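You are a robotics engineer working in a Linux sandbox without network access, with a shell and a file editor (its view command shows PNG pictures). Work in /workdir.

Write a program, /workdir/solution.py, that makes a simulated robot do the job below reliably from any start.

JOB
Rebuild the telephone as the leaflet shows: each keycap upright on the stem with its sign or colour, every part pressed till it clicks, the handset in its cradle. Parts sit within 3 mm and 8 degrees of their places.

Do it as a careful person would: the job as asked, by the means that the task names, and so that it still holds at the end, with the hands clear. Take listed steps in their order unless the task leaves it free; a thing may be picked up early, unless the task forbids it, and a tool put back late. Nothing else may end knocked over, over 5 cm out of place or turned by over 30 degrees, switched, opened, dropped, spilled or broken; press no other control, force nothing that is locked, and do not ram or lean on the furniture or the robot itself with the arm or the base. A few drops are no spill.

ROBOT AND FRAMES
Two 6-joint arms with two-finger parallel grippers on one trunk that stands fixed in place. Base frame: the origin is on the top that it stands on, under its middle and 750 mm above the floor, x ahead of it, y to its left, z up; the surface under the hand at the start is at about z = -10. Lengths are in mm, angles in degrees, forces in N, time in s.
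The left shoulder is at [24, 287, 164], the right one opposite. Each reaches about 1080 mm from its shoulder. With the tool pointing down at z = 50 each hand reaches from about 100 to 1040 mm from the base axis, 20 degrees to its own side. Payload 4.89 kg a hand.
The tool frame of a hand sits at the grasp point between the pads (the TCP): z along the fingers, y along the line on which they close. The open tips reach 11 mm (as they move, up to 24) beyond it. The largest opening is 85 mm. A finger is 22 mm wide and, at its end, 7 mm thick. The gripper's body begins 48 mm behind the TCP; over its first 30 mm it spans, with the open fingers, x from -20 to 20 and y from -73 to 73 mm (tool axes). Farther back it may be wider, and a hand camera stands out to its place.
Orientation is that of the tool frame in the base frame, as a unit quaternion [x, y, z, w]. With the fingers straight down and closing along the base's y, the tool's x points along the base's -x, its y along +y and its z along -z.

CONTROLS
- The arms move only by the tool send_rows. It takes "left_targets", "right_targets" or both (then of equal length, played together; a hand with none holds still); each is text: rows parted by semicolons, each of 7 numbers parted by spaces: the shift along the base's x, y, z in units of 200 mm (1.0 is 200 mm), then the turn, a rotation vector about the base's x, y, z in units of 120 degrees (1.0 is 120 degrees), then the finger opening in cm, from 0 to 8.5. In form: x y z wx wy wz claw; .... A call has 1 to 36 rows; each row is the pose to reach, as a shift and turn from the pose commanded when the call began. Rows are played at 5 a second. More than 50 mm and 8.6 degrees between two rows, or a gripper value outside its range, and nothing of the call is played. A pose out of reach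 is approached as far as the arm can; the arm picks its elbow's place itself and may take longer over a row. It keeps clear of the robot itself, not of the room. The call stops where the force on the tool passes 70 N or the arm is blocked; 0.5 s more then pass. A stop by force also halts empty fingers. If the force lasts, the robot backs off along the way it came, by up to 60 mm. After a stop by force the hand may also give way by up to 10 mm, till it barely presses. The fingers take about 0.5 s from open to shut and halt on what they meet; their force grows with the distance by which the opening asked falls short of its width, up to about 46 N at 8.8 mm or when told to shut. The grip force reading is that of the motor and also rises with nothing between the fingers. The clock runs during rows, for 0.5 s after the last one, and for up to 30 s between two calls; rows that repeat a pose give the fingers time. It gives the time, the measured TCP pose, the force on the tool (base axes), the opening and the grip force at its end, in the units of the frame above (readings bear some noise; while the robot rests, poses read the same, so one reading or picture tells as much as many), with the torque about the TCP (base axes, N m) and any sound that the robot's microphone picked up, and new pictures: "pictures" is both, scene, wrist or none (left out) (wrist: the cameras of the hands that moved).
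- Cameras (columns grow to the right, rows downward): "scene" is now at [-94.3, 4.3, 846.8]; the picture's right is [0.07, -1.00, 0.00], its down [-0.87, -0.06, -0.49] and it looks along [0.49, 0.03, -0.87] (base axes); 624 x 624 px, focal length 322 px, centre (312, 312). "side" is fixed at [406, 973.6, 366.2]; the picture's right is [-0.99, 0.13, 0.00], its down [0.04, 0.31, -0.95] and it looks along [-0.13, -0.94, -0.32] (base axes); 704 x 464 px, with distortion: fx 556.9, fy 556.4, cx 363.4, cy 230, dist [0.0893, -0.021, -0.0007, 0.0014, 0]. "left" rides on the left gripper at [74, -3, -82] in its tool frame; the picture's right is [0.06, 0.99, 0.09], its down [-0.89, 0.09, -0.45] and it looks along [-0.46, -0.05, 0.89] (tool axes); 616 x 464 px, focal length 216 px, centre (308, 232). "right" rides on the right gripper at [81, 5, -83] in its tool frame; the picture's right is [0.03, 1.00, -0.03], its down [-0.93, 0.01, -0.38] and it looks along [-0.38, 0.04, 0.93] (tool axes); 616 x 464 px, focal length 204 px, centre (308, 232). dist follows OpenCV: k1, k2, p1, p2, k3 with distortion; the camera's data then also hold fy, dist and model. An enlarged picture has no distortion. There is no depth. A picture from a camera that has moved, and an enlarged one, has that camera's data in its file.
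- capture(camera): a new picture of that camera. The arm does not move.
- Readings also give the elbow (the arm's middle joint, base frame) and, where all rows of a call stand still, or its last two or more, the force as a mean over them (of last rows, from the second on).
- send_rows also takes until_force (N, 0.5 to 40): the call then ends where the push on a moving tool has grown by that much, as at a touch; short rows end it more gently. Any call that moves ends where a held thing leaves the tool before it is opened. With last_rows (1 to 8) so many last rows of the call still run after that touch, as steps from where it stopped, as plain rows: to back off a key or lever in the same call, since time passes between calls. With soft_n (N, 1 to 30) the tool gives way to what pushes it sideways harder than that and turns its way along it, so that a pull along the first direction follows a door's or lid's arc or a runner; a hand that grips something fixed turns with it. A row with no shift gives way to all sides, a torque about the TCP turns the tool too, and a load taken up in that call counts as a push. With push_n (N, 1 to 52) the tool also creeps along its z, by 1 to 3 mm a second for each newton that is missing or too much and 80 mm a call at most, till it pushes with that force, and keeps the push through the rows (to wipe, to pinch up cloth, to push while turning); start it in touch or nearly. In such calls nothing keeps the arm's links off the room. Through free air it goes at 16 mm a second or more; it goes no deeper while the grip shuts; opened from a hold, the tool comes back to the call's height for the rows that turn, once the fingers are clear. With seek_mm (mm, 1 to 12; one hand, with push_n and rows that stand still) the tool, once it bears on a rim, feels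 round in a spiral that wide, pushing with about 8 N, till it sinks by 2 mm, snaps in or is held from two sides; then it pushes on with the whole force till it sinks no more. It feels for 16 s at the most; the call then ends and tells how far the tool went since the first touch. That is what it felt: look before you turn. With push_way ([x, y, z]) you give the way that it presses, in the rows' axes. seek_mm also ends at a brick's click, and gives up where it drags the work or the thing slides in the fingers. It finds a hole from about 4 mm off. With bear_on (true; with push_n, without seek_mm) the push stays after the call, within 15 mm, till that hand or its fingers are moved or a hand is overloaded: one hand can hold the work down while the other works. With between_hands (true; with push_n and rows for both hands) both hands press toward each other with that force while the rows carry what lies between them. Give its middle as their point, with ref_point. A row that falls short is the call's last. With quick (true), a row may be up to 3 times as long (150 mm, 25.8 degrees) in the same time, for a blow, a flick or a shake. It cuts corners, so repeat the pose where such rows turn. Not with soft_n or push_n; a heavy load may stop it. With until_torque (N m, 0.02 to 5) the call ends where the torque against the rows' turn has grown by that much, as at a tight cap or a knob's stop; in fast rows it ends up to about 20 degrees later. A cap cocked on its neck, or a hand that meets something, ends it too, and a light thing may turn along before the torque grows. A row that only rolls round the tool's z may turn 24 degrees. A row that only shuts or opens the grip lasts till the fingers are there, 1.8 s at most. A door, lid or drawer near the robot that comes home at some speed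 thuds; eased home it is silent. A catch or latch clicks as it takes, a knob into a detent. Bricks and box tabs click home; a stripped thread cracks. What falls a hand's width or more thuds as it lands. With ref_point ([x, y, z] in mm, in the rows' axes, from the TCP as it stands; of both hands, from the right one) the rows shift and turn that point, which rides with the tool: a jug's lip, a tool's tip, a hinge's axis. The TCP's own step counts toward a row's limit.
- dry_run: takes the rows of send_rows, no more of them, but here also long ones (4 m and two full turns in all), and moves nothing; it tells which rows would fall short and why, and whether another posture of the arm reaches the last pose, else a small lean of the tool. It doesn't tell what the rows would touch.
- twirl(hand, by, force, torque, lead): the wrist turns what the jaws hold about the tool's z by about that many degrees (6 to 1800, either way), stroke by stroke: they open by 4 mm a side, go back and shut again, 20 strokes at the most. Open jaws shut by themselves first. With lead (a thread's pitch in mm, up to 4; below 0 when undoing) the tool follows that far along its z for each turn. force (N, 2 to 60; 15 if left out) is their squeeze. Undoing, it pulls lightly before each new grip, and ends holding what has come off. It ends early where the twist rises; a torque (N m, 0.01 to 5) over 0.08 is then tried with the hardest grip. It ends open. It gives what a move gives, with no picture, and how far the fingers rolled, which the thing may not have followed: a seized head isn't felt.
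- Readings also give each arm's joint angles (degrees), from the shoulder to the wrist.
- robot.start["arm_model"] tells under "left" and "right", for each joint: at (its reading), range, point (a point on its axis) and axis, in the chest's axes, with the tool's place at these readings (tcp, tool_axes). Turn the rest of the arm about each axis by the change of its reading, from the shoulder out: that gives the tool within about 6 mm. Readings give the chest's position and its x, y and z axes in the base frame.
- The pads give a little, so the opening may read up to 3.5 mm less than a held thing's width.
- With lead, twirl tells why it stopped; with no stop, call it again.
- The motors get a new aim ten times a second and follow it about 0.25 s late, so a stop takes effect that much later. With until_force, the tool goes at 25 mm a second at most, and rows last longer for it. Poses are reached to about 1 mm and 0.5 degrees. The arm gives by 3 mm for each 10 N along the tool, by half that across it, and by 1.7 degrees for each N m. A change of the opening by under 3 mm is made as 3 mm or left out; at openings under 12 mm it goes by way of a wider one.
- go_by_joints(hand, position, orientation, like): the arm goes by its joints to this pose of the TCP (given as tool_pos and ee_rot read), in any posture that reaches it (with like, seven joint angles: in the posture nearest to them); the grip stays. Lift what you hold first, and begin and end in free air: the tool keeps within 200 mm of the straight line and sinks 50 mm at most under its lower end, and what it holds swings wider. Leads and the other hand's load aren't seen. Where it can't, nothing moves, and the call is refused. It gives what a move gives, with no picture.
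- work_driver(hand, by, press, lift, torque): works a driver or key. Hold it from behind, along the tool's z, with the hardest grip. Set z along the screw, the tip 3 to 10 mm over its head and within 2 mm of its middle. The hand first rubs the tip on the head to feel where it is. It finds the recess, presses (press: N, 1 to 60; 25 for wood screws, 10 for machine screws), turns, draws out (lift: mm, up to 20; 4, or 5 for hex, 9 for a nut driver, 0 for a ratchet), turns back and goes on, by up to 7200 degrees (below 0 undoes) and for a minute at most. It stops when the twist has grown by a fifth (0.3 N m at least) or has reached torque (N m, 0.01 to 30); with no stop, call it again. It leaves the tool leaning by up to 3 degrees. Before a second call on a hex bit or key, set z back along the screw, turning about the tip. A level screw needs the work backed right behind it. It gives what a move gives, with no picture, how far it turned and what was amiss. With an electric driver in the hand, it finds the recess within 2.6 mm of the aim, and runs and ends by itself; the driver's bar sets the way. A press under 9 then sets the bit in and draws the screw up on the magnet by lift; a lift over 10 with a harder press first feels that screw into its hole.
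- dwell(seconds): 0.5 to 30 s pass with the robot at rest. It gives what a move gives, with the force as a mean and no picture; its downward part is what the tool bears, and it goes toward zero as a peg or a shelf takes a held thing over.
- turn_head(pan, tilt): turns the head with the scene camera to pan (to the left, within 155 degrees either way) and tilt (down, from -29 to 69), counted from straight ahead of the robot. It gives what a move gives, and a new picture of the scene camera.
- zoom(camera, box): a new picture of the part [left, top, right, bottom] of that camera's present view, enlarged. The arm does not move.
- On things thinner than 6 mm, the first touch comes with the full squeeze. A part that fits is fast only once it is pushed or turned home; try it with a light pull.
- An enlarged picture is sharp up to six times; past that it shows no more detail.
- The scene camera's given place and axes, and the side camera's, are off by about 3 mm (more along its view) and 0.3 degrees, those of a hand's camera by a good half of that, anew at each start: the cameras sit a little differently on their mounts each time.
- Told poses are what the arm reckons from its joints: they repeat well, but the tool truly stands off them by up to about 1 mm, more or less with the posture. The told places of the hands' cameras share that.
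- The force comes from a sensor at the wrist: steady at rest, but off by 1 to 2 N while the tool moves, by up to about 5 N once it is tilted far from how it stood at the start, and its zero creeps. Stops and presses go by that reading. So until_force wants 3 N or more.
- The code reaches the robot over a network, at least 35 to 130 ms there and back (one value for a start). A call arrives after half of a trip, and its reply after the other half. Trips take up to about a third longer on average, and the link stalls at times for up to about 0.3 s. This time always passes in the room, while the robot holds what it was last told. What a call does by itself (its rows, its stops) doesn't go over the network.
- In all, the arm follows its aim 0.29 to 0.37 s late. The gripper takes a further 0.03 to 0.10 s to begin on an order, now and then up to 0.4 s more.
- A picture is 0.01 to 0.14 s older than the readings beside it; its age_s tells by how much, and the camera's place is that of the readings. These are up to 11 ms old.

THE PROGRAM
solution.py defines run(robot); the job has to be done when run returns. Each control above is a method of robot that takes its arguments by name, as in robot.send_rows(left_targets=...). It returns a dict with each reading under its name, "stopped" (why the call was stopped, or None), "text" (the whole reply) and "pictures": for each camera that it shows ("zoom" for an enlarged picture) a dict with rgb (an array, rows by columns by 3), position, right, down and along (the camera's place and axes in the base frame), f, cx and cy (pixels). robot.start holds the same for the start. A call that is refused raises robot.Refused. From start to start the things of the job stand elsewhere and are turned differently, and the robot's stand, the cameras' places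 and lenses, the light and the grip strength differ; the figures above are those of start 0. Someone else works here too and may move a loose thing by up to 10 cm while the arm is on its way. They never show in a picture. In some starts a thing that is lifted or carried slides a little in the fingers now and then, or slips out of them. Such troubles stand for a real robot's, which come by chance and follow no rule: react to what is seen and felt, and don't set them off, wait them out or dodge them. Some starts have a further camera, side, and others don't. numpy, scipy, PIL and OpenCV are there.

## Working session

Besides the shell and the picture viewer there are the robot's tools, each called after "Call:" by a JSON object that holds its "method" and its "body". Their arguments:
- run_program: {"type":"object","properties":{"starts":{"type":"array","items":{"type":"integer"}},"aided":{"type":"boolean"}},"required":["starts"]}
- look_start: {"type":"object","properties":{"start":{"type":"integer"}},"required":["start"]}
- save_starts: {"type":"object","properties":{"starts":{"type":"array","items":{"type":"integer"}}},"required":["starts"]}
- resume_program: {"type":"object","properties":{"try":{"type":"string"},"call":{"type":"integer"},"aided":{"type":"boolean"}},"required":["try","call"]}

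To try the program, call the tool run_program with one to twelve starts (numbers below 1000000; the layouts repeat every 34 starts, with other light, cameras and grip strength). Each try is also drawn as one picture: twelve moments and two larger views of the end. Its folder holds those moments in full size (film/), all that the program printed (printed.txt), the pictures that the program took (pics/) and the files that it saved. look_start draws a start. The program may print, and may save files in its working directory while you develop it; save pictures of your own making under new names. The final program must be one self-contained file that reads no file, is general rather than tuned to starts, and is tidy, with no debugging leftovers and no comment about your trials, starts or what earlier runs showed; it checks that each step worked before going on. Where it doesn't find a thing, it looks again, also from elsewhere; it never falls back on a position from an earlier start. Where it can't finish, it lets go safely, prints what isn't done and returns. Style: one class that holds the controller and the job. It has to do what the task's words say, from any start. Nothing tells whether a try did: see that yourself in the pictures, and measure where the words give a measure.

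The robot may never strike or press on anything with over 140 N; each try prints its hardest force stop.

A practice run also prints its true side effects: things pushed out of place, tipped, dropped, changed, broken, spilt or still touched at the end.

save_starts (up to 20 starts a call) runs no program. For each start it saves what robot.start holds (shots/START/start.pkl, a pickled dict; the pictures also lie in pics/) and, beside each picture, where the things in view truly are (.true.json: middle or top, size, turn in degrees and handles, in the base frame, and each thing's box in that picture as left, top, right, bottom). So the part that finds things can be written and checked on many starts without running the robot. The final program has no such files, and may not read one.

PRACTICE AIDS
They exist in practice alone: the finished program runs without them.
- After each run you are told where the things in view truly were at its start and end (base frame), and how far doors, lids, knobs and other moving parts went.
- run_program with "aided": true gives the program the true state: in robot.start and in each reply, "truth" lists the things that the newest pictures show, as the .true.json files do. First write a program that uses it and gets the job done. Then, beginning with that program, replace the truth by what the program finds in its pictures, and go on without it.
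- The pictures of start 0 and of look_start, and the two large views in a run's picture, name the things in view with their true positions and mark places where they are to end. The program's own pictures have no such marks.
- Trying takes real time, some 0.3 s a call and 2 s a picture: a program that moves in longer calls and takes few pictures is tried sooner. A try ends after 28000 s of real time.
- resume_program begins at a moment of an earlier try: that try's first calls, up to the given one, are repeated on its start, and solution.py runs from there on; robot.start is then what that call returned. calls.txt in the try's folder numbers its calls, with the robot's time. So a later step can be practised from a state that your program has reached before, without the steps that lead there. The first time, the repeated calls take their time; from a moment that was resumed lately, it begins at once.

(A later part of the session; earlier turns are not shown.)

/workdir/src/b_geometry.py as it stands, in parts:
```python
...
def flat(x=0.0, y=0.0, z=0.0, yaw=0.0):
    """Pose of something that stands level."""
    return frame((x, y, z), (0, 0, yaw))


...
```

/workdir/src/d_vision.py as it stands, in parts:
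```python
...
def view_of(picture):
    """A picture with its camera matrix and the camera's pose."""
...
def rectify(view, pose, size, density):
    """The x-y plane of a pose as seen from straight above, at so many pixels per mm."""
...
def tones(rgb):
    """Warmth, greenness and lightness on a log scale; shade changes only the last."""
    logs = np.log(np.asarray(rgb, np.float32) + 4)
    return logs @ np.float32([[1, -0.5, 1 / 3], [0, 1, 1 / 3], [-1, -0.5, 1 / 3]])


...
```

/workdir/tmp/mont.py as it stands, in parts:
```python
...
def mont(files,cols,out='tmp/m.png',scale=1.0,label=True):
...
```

View /workdir/tmp/m.png

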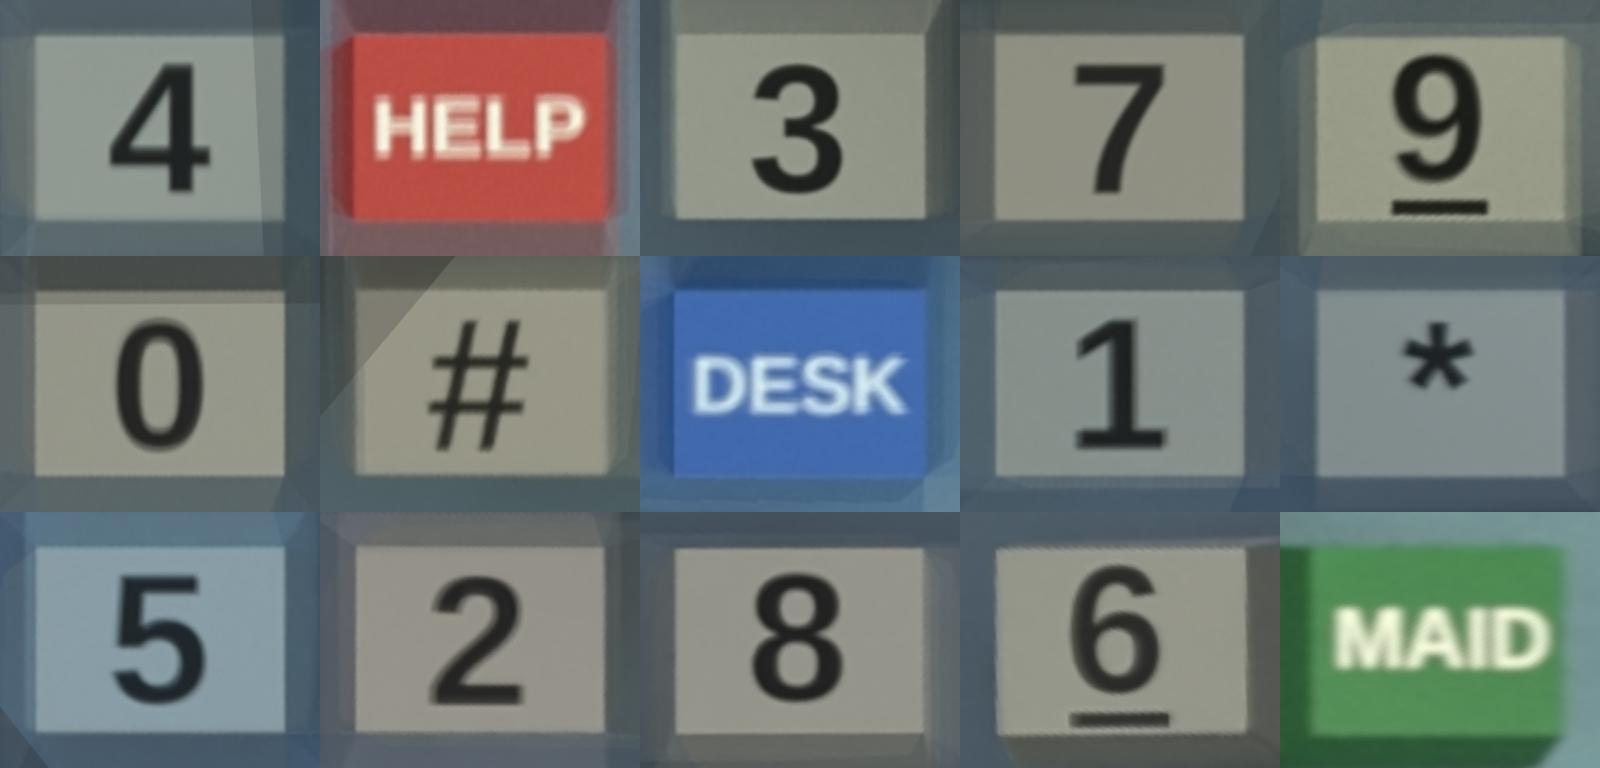

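```bash
cd /workdir && ls && for f in src/*.py; do echo "=== $f"; cat $f; done
```

```text
dev
pics
runs
shots
solution.py
src
start0
tmp
=== src/a_head.py
"""Rebuild the bedside telephone in the order of its leaflet.

The head camera maps the table.  One arm works at a time while the other stands upright out of
the way.  Each hand camera is calibrated on the telephone's circuit board, and then measures every
part before the grip, in the fingers and on its seat.  Lengths are in mm, angles in degrees, and a
pose is a 4 x 4 matrix in the base frame.
"""
import base64
import itertools
import zlib
from types import SimpleNamespace

import cv2
import numpy as np
from scipy import ndimage
from scipy.optimize import least_squares
from scipy.spatial.transform import Rotation

=== src/b_geometry.py

# ---------------------------------------------------------------------------------- poses

def frame(position=(0, 0, 0), turn=(0, 0, 0)):
    """Pose from a position and a rotation vector."""
    pose = np.eye(4)
    pose[:3, :3] = cv2.Rodrigues(np.radians(np.array(turn, float)))[0]
    pose[:3, 3] = position
    return pose


def flat(x=0.0, y=0.0, z=0.0, yaw=0.0):
    """Pose of something that stands level."""
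    return frame((x, y, z), (0, 0, yaw))


def inverse(pose):
    return np.linalg.inv(pose)


def apply(pose, points):
    return np.asarray(points, float) @ pose[:3, :3].T + pose[:3, 3]


def turn_of(pose):
    return Rotation.from_matrix(pose[..., :3, :3]).as_rotvec(degrees=True)


def yaw_of(pose):
    return np.degrees(np.arctan2(pose[1, 0], pose[0, 0]))


def wrap(angle):
    return (angle + 180) % 360 - 180


def norm(vectors):
    return np.linalg.norm(vectors, axis=-1)


def gap(first, second):
    """Distance and angle between two poses."""
    return norm(first[:3, 3] - second[:3, 3]), norm(turn_of(inverse(first) @ second))


def nudge(pose, freedoms, amounts):
    """Move a pose along (0, 1, 2) and about (3, 4, 5) its own axes."""
    step = np.zeros(6)
    step[list(freedoms)] = amounts
    return pose @ frame(step[:3], step[3:])


def rectangle(width, depth, z, x=0.0, y=0.0):
    return np.array([(x + i * width / 2, y + j * depth / 2, z)
                     for i, j in ((-1, -1), (1, -1), (1, 1), (-1, 1))])


def circle(radius, z, count=24):
    angles = np.arange(count) * 2 * np.pi / count
    return np.column_stack([radius * np.cos(angles), radius * np.sin(angles), np.full(count, z)])


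def cap(width, depth):
    """Corners of a keycap: a block with a bevelled top."""
    return np.vstack([rectangle(width, depth, 0), rectangle(width, depth, 9.5),
                      rectangle(width - 2.4, depth - 2.4, 13)])


def rounded(width, depth, bottom, top, radius, y=0.0):
    """Points on a block with rounded edges."""
    ball = np.vstack([circle(radius * np.cos(a), radius * np.sin(a), 12)
                      for a in np.radians(np.arange(-80, 81, 20))])
    core = np.vstack([rectangle(width - 2 * radius, depth - 2 * radius, z, 0, y)
                      for z in (bottom + radius, top - radius)])
    return (core[:, None] + ball).reshape(-1, 3)

=== src/d_vision.py

# ---------------------------------------------------------------------------------- pictures

def view_of(picture):
    """A picture with its camera matrix and the camera's pose."""
    pose = frame(picture["position"])
    axes = np.column_stack([picture["right"], picture["down"], picture["along"]])
    pose[:3, :3] = Rotation.from_matrix(axes).as_matrix()
    lens = np.array([[picture["f"], 0, picture["cx"] - 0.5],
                     [0, picture["f"], picture["cy"] - 0.5], [0, 0, 1]])
    return SimpleNamespace(rgb=np.asarray(picture["rgb"], np.float32), lens=lens, pose=pose)


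def project(view, points):
    rays = apply(inverse(view.pose), points) @ view.lens.T
    return rays[..., :2] / np.maximum(rays[..., 2:], 1.0)


def onto_level(view, pixels, z):
    """Where the rays through these pixels meet the level z."""
    pixels = np.atleast_2d(pixels)
    rays = np.column_stack([pixels, np.ones(len(pixels))]) @ (
        view.pose[:3, :3] @ inverse(view.lens)).T
    return view.pose[:3, 3] + rays * (z - view.pose[2, 3]) / np.minimum(rays[:, 2:], -1e-3)


def rectify(view, pose, size, density):
    """The x-y plane of a pose as seen from straight above, at so many pixels per mm."""
    width, height = (int(round(side * density)) for side in size)
    plane = np.array([[1, 0, -(width - 1) / 2], [0, -1, (height - 1) / 2], [0, 0, 0],
                      [0, 0, density]]) / density
    warp = view.lens @ (inverse(view.pose) @ pose)[:3] @ plane
    return cv2.warpPerspective(view.rgb, warp, (width, height),
                               flags=cv2.INTER_LINEAR | cv2.WARP_INVERSE_MAP)


def density_at(view, point):
    """Pixels per mm at a point."""
    return view.lens[0, 0] / max(apply(inverse(view.pose), point)[2], 1.0)


def tones(rgb):
    """Warmth, greenness and lightness on a log scale; shade changes only the last."""
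    logs = np.log(np.asarray(rgb, np.float32) + 4)
    return logs @ np.float32([[1, -0.5, 1 / 3], [0, 1, 1 / 3], [-1, -0.5, 1 / 3]])


def outline(view, solids, pose, spacing):
    """Points (in the solids' own frame) on their joint silhouette, and its outward normals."""
    flats = [project(view, apply(pose, solid)).astype(np.float32) for solid in solids]
    hulls = [cv2.convexHull(pixels, returnPoints=False)[:, 0] for pixels in flats]
    points, normals = [], []
    for own, (solid, pixels, hull) in enumerate(zip(solids, flats, hulls)):
        others = [flats[k][hulls[k]] for k in range(len(solids)) if k != own]
        for first, second in zip(hull, np.roll(hull, -1)):
            side = pixels[second] - pixels[first]
            count = min(int(round(norm(side) / spacing)), 80)
            for share in (np.arange(count) + 0.5) / max(count, 1):
                pixel = (pixels[first] + share * side).tolist()
                if all(cv2.pointPolygonTest(other, pixel, True) < -3 for other in others):
                    points.append(solid[first] + share * (solid[second] - solid[first]))
                    normals.append(np.array([side[1], -side[0]]) / norm(side))
    return np.reshape(points, (-1, 3)), np.reshape(normals, (-1, 2))


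def find_edges(view, solids, pose, contrast, reach):
    """Search across a silhouette for the steepest outward fall of the tone 'contrast'."""
    points, normals = outline(view, solids, pose, 6)
    pixels = project(view, apply(pose, points))
    inside = ((pixels > 6) & (pixels < np.array(view.rgb.shape[1::-1]) - 7)).all(axis=1)
    points, normals, pixels = points[inside], normals[inside], pixels[inside]
    if not len(points):
        return SimpleNamespace(points=points, normals=normals, pixels=pixels, sought=0)
    half = max(reach * density_at(view, pose[:3, 3]), 2.0) + 4
    steps = np.arange(-half, half + 0.1, 0.5)
    across = pixels[:, None] + normals[:, None] * steps[:, None]
    along = (normals[:, ::-1] * (1, -1))[:, None]
    strips = [cv2.remap(view.rgb, np.float32(across + along * k), None, cv2.INTER_LINEAR,
                        borderMode=cv2.BORDER_REPLICATE) for k in range(-2, 3)]
    profile = tones(np.mean(strips, axis=0)) @ contrast
    fall = -ndimage.gaussian_filter1d(profile, 2.4, axis=1, order=1)[:, 8:-8]
    best = fall.argmax(axis=1)
    rows, peak = np.arange(len(best)), np.clip(best, 1, fall.shape[1] - 2)
    before, top, after = (fall[rows, peak + k] for k in (-1, 0, 1))
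    offset = steps[peak + 8] + 0.25 * (before - after) / np.minimum(before - 2 * top + after, -1e-9)
    found = (best == peak) & (top > 0.008)
    return SimpleNamespace(points=points[found], normals=normals[found], sought=len(points),
                           pixels=(pixels + normals * offset[:, None])[found])


def edge_misses(view, edges, pose, scale=1.0):
    """How far, in pixels, the found edges lie from the model's."""
    return ((project(view, apply(pose, edges.points * scale)) - edges.pixels)
            * edges.normals).sum(axis=1)


def fit_outline(view, solids, pose, contrast, reaches, freedoms=(0, 1, 5)):
    """Move convex solids until their silhouette lies on the picture's edges.

    Returns the pose and the share of the silhouette that agrees with the picture.
    """
    for reach in reaches:
        edges = find_edges(view, solids, pose, contrast, reach)
        if len(edges.points) < 8:
            return pose, 0.0
        slack = max(0.4, 0.2 * reach * density_at(view, pose[:3, 3]))
        amounts = least_squares(
            lambda x: np.append(edge_misses(view, edges, nudge(pose, freedoms, x)), 0.02 * x),
            np.zeros(len(freedoms)), loss="cauchy", f_scale=slack, max_nfev=15).x
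        pose = nudge(pose, freedoms, amounts)
    close = abs(edge_misses(view, edges, pose)) < max(1.0, 0.3 * density_at(view, pose[:3, 3]))
    return pose, close.sum() / edges.sought
```

```bash
cd /workdir && cat dev/lib0.py && cat dev/geo.py && cat dev/e6.py && ls tmp runs && cat tmp/mont.py
```

```text
import numpy as np, time, pickle, cv2
from scipy.spatial.transform import Rotation as Rot
def down(yaw):
    # tool x (camera side) points along azimuth yaw
    a=np.radians(yaw); x=np.array([np.cos(a),np.sin(a),0]); z=np.array([0,0,-1.])
    return np.column_stack([x,np.cross(z,x),z])
class B:
    def __init__(s,robot):
        s.r=robot; s.last=dict(robot.start)
        s.cmd={h:s.pose(h) for h in ('left','right')}
        s.grip={h:min(85,s.last[h+'_gripper_width']) for h in ('left','right')}
        s.pics=[]
    def pose(s,h):
        return np.array(s.last[h+'_tool_pos'],float),Rot.from_quat(s.last[h+'_ee_rot']).as_matrix()
    def rows(s,h,p=None,R=None,g=None,step=45,hold=0,n=None):
        p0,R0=s.cmd[h]
        p=p0 if p is None else np.array(p,float); R=R0 if R is None else R
        g=s.grip[h] if g is None else g
        w=Rot.from_matrix(R@R0.T).as_rotvec(degrees=True)
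        n=n or max(1,int(np.ceil(max(np.linalg.norm(p-p0)/step,np.linalg.norm(w)/8.4))))
        rows=[np.r_[(p-p0)*k/n/200,w*k/n/120,g/10] for k in range(1,n+1)]
        rows+= [rows[-1]]*hold
        return ';'.join(' '.join('%.6f'%v for v in r) for r in rows),p,R,g
    def move(s,h,p=None,R=None,g=None,step=45,hold=0,n=None,verbose=False,**kw):
        txt,p,R,g=s.rows(h,p,R,g,step,hold,n)
        t=time.time()
        r=s.r.send_rows(**{h+'_targets':txt},**kw)
        s.last.update(r); s.grip[h]=g
        q,Q=s.pose(h)
        print('move',h,'t=%.1f real=%.1f'%(r['t'],time.time()-t),'pos',q,'err',np.round(q-p,2),np.round(Rot.from_matrix(Q@R.T).as_rotvec(degrees=True),2),'F',r[h+'_wrist_force'],'w',r[h+'_gripper_width'],r[h+'_finger_force'],r['stopped'],{k:v for k,v in r.items() if k not in s.r.start and k not in("truth",) and "allow" not in k and "mean" not in k})
        if verbose: print(r['text'])
        s.cmd[h]=(p,R) if not r['stopped'] and 'push_n' not in kw else (q,Q)
        return r
    def zoom(s,cam,box,tag=''):
        r=s.r.zoom(camera=cam,box=[float(b) for b in box]); p=r['pictures']['zoom']
        p['tag']=tag;p['cam']=cam;p['read']={k:v for k,v in s.last.items() if k not in('pictures','text')}
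        s.pics.append(p); return p
    def cap(s,cam,tag=''):
        t=time.time()
        r=s.r.capture(camera=cam); p=r['pictures'][cam]
        p['tag']=tag;p['cam']=cam;p['read']={k:v for k,v in s.last.items() if k not in('pictures','text')}
        s.pics.append(p); print('cap real',time.time()-t); return p
    def camnow(s,h):
        p=s.r.start['pictures'][h]; p0=np.array(s.r.start[h+'_tool_pos']);R0=Rot.from_quat(s.r.start[h+'_ee_rot']).as_matrix()
        q,Q=s.pose(h); A=np.array([p['right'],p['down'],p['along']])
        return q+Q@R0.T@(p['position']-p0),A@R0@Q.T,p
    def zoom_at(s,h,P,k=6,tag=''):
        c,A,p=s.camnow(h); v=A@(np.array(P)-c); u=np.array([p['cx'],p['cy']])+p['f']*v[:2]/v[2]
        H,W=p['rgb'].shape[:2]; hw=np.array([W,H])/k/2
        u=np.clip(u,hw,np.array([W,H])-hw)
        return s.zoom(h,np.r_[u-hw,u+hw],tag)
    def save(s):
        pickle.dump(s.pics,open('pics.pkl','wb'))
    def polar(s,h,p,az,g=None):
        sg=1 if h=='left' else -1; o=np.array([60,420*sg])
        p0,R0=s.cmd[h]; p=np.array(p,float); g=s.grip[h] if g is None else g
        def co(p,az):
            d=p[:2]-o; r=np.hypot(*d); a=np.degrees(np.arctan2(d[1],d[0])); hd=a+sg*np.degrees(np.arcsin(134/r))
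            return np.array([a,r,p[2],hd+180+(az-hd)%360-180])
        a=co(p0,np.degrees(np.arctan2(R0[1,0],R0[0,0]))); e=co(p,az)
        n=int(max(abs(e[3]-a[3])/8,abs(e[0]-a[0])/8,np.linalg.norm([np.radians(e[0]-a[0])*max(a[1],e[1]),*(e-a)[1:3]])/45))+1
        P=[]
        for k in range(1,n+1):
            c=a+(e-a)*k/n; P.append((np.r_[o+c[1]*np.array([np.cos(np.radians(c[0])),np.sin(np.radians(c[0]))]),c[2]],down(c[3])))
        for i in range(0,n,36):
            p0,R0=s.cmd[h]
            txt=';'.join(' '.join('%.6f'%v for v in np.r_[(q-p0)/200,Rot.from_matrix(Q@R0.T).as_rotvec(degrees=True)/120,g/10]) for q,Q in P[i:i+36]) if abs(e[3]-a[3])<170 else ';'.join(' '.join('%.6f'%v for v in np.r_[(q-p0)/200,0,0,(e[3]-a[3])*(k+1)/n/120,g/10]) for k,(q,Q) in enumerate(P[i:i+36]))
            r=s.r.send_rows(**{h+'_targets':txt}); s.last.update(r); s.grip[h]=g
            s.cmd[h]=P[i:i+36][-1] if not r['stopped'] else s.pose(h)
            print('polar',h,r['t'],r[h+'_tool_pos'],r[h+'_joint angles'],r['stopped'],{k:v for k,v in r.items() if k not in s.r.start and k not in("truth",) and "allow" not in k and "mean" not in k})
    def park(s,h):
        sg=1 if h=='left' else -1
        p=s.cmd[h][0]
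        s.move(h,[min(p[0],480),p[1],max(p[2],380)],g=30)
        s.polar(h,[330,150*sg,600],180-20*sg)
        s.polar(h,[-74,175*sg,705],90*sg,g=0)
    def scene_at(s,P,k,tag=''):
        p=s.last['scenecam'] if 'scenecam' in s.last else s.r.start['pictures']['scene']
        v=np.array([p['right'],p['down'],p['along']])@(np.array(P)-p['position']); u=312+p['f']*v[:2]/v[2]
        u=np.clip(u,312/k,624-312/k)
        return s.zoom('scene',np.r_[u-312/k,u+312/k],tag)
import numpy as np, cv2, pickle
from scipy.spatial.transform import Rotation as Rot
from scipy.optimize import least_squares
def KA(p):
    K=np.array([[p['f'],0,p['cx']-0.5],[0,p['f'],p['cy']-0.5],[0,0,1]])
    A=np.array([p['right'],p['down'],p['along']]); u,_,v=np.linalg.svd(A)
    return K,u@v,np.array(p['position'],float)
def proj(K,A,c,P):
    v=(np.atleast_2d(P)-c)@A.T@K.T; return v[:,:2]/v[:,2:]
def back(K,A,c,uv,z):
    uv=np.atleast_2d(uv); d=np.c_[uv,np.ones(len(uv))]@np.linalg.inv(K).T@A
    return c+d*((z-c[2])/d[:,2:])
def rz(a): 
    return Rot.from_euler('z',a,degrees=True).as_matrix()
def ortho(img,K,A,c,x0,x1,y0,y1,z,res):
    # object frame: x right, y up
    S=np.array([[1/res,0,x0],[0,-1/res,y1],[0,0,z]]); S[:,2]-=c
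    return cv2.warpPerspective(img,K@A@S,(int((x1-x0)*res)+1,int((y1-y0)*res)+1),flags=cv2.INTER_CUBIC|cv2.WARP_INVERSE_MAP)
def grid(im,x0,x1,y0,y1,res,step=10):
    im=im.copy()
    for x in np.arange(np.ceil(x0/step)*step,x1,step):
        u=int(round((x-x0)*res)); im[::4,u]=(255,255,0); cv2.putText(im,'%g'%x,(u+1,10),0,0.35,(255,255,0))
    for y in np.arange(np.ceil(y0/step)*step,y1,step):
        v=int(round((y1-y)*res)); im[v,::4]=(255,255,0); cv2.putText(im,'%g'%y,(0,v-1),0,0.35,(255,255,0))
    return im
def cal0(p):
    K,A,c=KA(p)
    return K,Rot.from_rotvec(np.radians([0.103,0.014,0.136])).as_matrix()@A,c+A.T@[-1.489,1.499,-0.169]
def oview(p,o,yaw,box,z,res,step=10,gain=1,cal=cal0):
    K,A,c=cal(p); R=rz(yaw) if np.isscalar(yaw) else yaw
    im=cv2.convertScaleAbs(ortho(p['rgb'],K,A@R,(c-o)@R,*box,z,res),alpha=gain)
    return grid(im,*box,res,step)[...,::-1] if step else im
def run(robot):
    b=B(robot)
    b.park('left'); b.park('right')
    r=robot.turn_head(pan=0,tilt=66); b.last['scenecam']=r['pictures']['scene']
    b.cap('scene','full')
    for x in (90,290,490):
        for y in (620,370,125,-125,-370,-620):
            b.scene_at([x,y,0],6,'tile')
    T={t['name'].split()[0]:t for t in robot.start['truth']}
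    c=np.array(T['telephone']['centre'])
    b.scene_at([620,c[1],130],4.5,'leaflet')
    c=c+Rot.from_euler('z',T['telephone']['yaw'],degrees=True).apply([37,-10,12])
    h='left' if c[1]<0 else 'right'; sg=1 if h=='left' else -1
    b.polar(h,[330,150*sg,600],180-20*sg,g=34)
    for az in (180-100*sg,180,180+60*sg):
        b.polar(h,np.r_[c[:2],150]-down(az)[:,0]*50,az); b.move(h,hold=1)
        b.cap(h,'wide'); b.zoom_at(h,c,1.6,'base')
        for n,t in T.items():
            if n in('telephone','washed'): continue
            cc,A,p=b.camnow(h); v=A@(np.array(t['centre'])-cc); u=p['f']*v[:2]/v[2]
            if abs(u[0])<280 and -215<u[1]<10: b.zoom_at(h,t['centre'],6,'key '+n)
    pickle.dump(robot.start['truth'],open('truth.pkl','wb'))
    b.save()
runs:
002_start7
003_start0
004_start0
005_start0
006_start0
006_start10
007_start0
008_start1
008_start11
008_start12
008_start16
008_start18
008_start2
008_start3
008_start4
008_start6
008_start8

tmp:
a.py
cams3.pkl
m.png
m2.png
mont.py
signs.pkl
import sys, cv2, numpy as np
def mont(files,cols,out='tmp/m.png',scale=1.0,label=True):
    ims=[cv2.imread(f) if isinstance(f,str) else f for f in files]
    if scale!=1: ims=[cv2.resize(i,None,fx=scale,fy=scale,interpolation=cv2.INTER_AREA if scale<1 else cv2.INTER_CUBIC) for i in ims]
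    h=max(i.shape[0] for i in ims); w=max(i.shape[1] for i in ims)
    rows=(len(ims)+cols-1)//cols
    M=np.zeros((rows*h,cols*w,3),np.uint8)
    for k,i in enumerate(ims):
        if i.ndim==2: i=cv2.cvtColor(i,cv2.COLOR_GRAY2BGR)
        i=np.ascontiguousarray(i)
        if label and isinstance(files[k],str): cv2.putText(i,files[k].split('/')[-1][:-4],(3,12),0,0.45,(0,255,255),1)
        M[k//cols*h:k//cols*h+i.shape[0],k%cols*w:k%cols*w+i.shape[1]]=i
    cv2.imwrite(out,M)
if __name__=='__main__':
    mont(sys.argv[3:],int(sys.argv[1]),scale=float(sys.argv[2]))
```

View /workdir/start0/pics/000_scene.png

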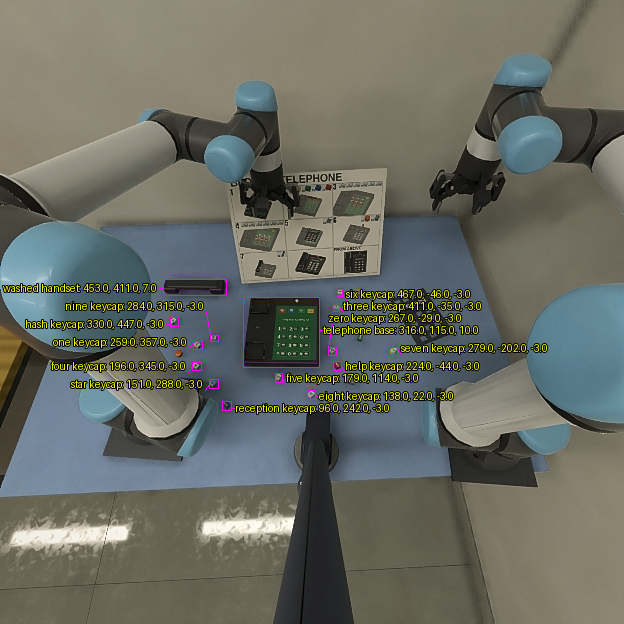

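```bash
cd /workdir && cat > dev/ld.py <<'EOF'
import glob,pickle,sys,time
sys.path.insert(0,'/workdir/tmp')
from mont import mont
exec(''.join(open(f).read() for f in sorted(glob.glob('/workdir/src/*.py'))))
def load(run):
    return pickle.load(open(f'/workdir/runs/{run}/pics.pkl','rb'))
def bgr(a): return np.ascontiguousarray(np.clip(a,0,255).astype(np.uint8)[...,::-1])
EOF
cat > tmp/a.py <<'EOF'
exec(open('/workdir/dev/ld.py').read())
out=[]
for run in ['006_start0','006_start10','008_start3','008_start16']:
    P=load(run)
    views=[view_of(p) for p in P if p['tag'] in('full','tile')]
    M=None
    for v in views:
        im=rectify(v,flat(320,0,0,-90),(1600,900),1.0)
        ones=SimpleNamespace(rgb=np.ones(v.rgb.shape[:2],np.float32),lens=v.lens,pose=v.pose)
        m=rectify(ones,flat(320,0,0,-90),(1600,900),1.0)>0.999
        if M is None: M=im
        else: M[m]=im[m]
    out.append(bgr(M))
mont(out,2,scale=0.62)
cv2.imwrite('tmp/m2.png',out[1])
EOF
python tmp/a.py
```

```text
(no output)
```

View /workdir/tmp/m.png

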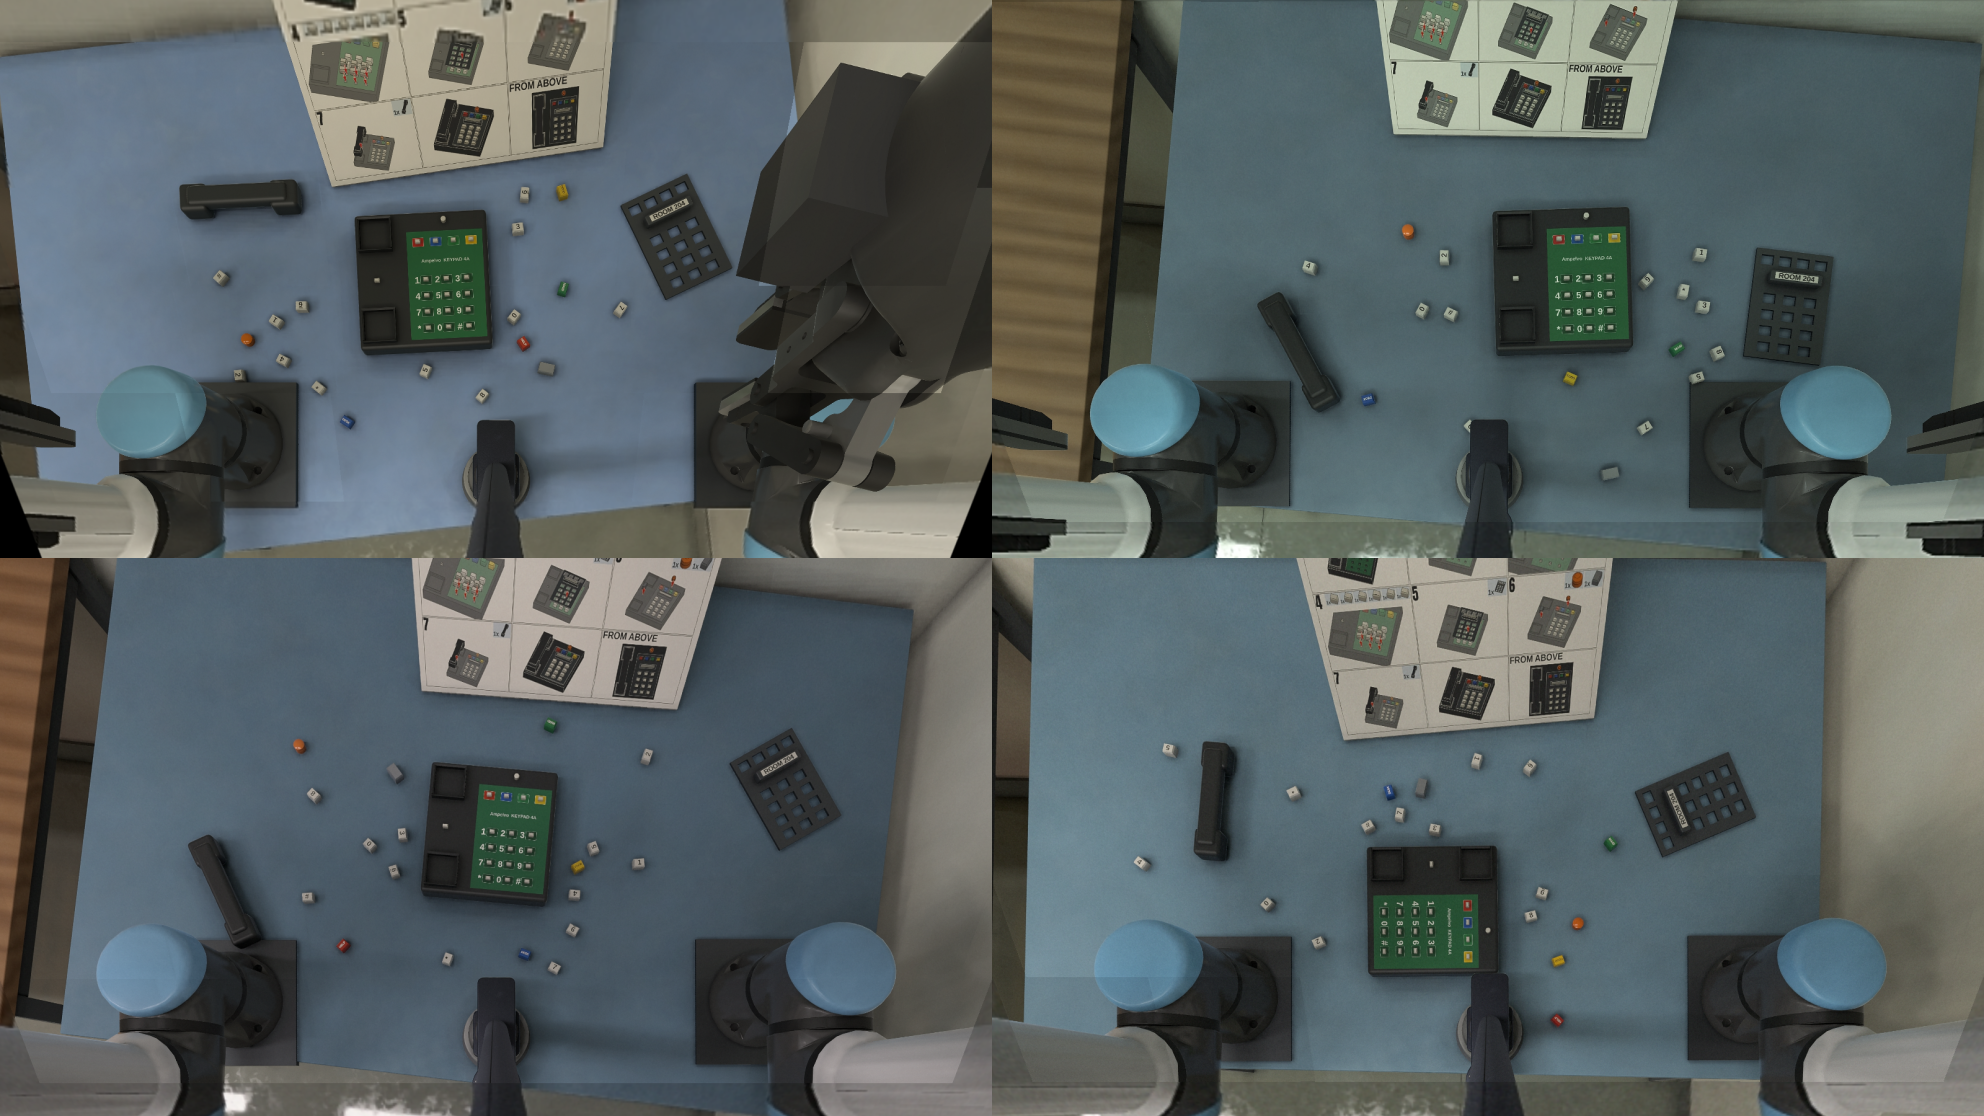

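```bash
cd /workdir && cat >> dev/ld.py <<'EOF'
RUNS=['006_start0','006_start10']+['008_start%d'%k for k in (1,2,3,4,6,8,11,12,16,18)]
def canvas(run):
    import os
    f=f'/workdir/tmp/canvas_{run}.pkl'
    if os.path.exists(f):
        d=pickle.load(open(f,'rb')); return d
    P=load(run); full=[p for p in P if p['tag']=='full'][0]
    C=cv2.resize(full['rgb'],None,fx=6,fy=6,interpolation=cv2.INTER_CUBIC)
    for p in P:
        if p['tag']=='tile':
            A=np.float32([[1,0,full['cx']*6-p['cx']],[0,1,full['cy']*6-p['cy']]]).round()
            cv2.warpAffine(p['rgb'],A,C.shape[1::-1],dst=C,borderMode=cv2.BORDER_TRANSPARENT)
    d=dict(full,rgb=C,f=full['f']*6,cx=full['cx']*6,cy=full['cy']*6)
    return d
def shrink(d,k):
    return dict(d,rgb=cv2.resize(d['rgb'],None,fx=1/k,fy=1/k,interpolation=cv2.INTER_AREA),f=d['f']/k,cx=d['cx']/k,cy=d['cy']/k)
def truth(run):
    import json
    s=int(run.split('start')[1])%34
    T={}
    for f in glob.glob(f'/workdir/shots/{s}/pics/*.true.json'):
        j=json.load(open(f))
        for t in (j if isinstance(j,list) else j['things']): T[t['name'].split()[0]]=t
    return T
EOF
ls shots/0 shots/0/pics; head -c 600 shots/0/pics/*scene*.true.json
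cat > tmp/a.py <<'EOF'
exec(open('/workdir/dev/ld.py').read())
out=[]
for run in RUNS:
    d=shrink(canvas(run),2); pickle.dump(d,open(f'tmp/pan_{run}.pkl','wb'))
    v=view_of(d); T=truth(run)
    im=rectify(v,flat(320,0,0,-90),(1600,900),1.0)
    t=tones(cv2.GaussianBlur(im,(0,0),1))
    med=np.median(t[250:650,350:1250].reshape(-1,3),axis=0)
    print(run,med.round(2),len(T))
    out.append(bgr(128+(t-med)*(130,300,100))[100:800,150:1450])
mont(out[:6],2,scale=0.75)
EOF
python tmp/a.py
```

```text
shots/0:
pics
start.pkl

shots/0/pics:
000_left.json
000_left.png
000_left.true.json
000_right.json
000_right.png
000_right.true.json
000_scene.json
000_scene.png
000_scene.true.json
000_side.json
000_side.png
000_side.true.json
{"time_s": 0.0, "things": [{"name": "telephone base", "centre": [316.0, 115.0, 10.0], "size": [210.0, 215.0, 40.0], "yaw": -87.0, "tilt": 0, "foot_top_z": [-10.0, 30.0], "box": [243, 297, 319, 367]}, {"name": "washed handset", "centre": [453.0, 411.0, 7.0], "size": [44.0, 188.0, 34.0], "yaw": -177.0, "tilt": 0, "foot_top_z": [-10.0, 24.0], "box": [163, 279, 226, 295]}, {"name": "one keycap", "centre": [259.0, 357.0, -3.0], "size": [18.0, 14.0, 13.0], "yaw": 57.0, "tilt": 0, "foot_top_z": [-10.0, 3.0], "box": [193, 341, 202, 349]}, {"name": "two keycap", "centre": [171.0, 416.0, -3.0], "size": 006_start0 [-0.26  0.01  4.67] 16
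006_start10 [-0.25  0.08  4.54] 16
008_start1 [-0.2   0.06  4.6 ] 16
008_start2 [-0.23  0.04  4.89] 16
008_start3 [-0.29  0.03  4.48] 16
008_start4 [-0.16  0.07  4.54] 16
008_start6 [-0.29  0.04  4.85] 16
008_start8 [-0.24 -0.08  4.53] 16
008_start11 [-0.21  0.11  4.66] 16
008_start12 [-0.31  0.1   4.43] 16
008_start16 [-0.27  0.06  4.61] 16
008_start18 [-0.47  0.04  4.64] 16
```

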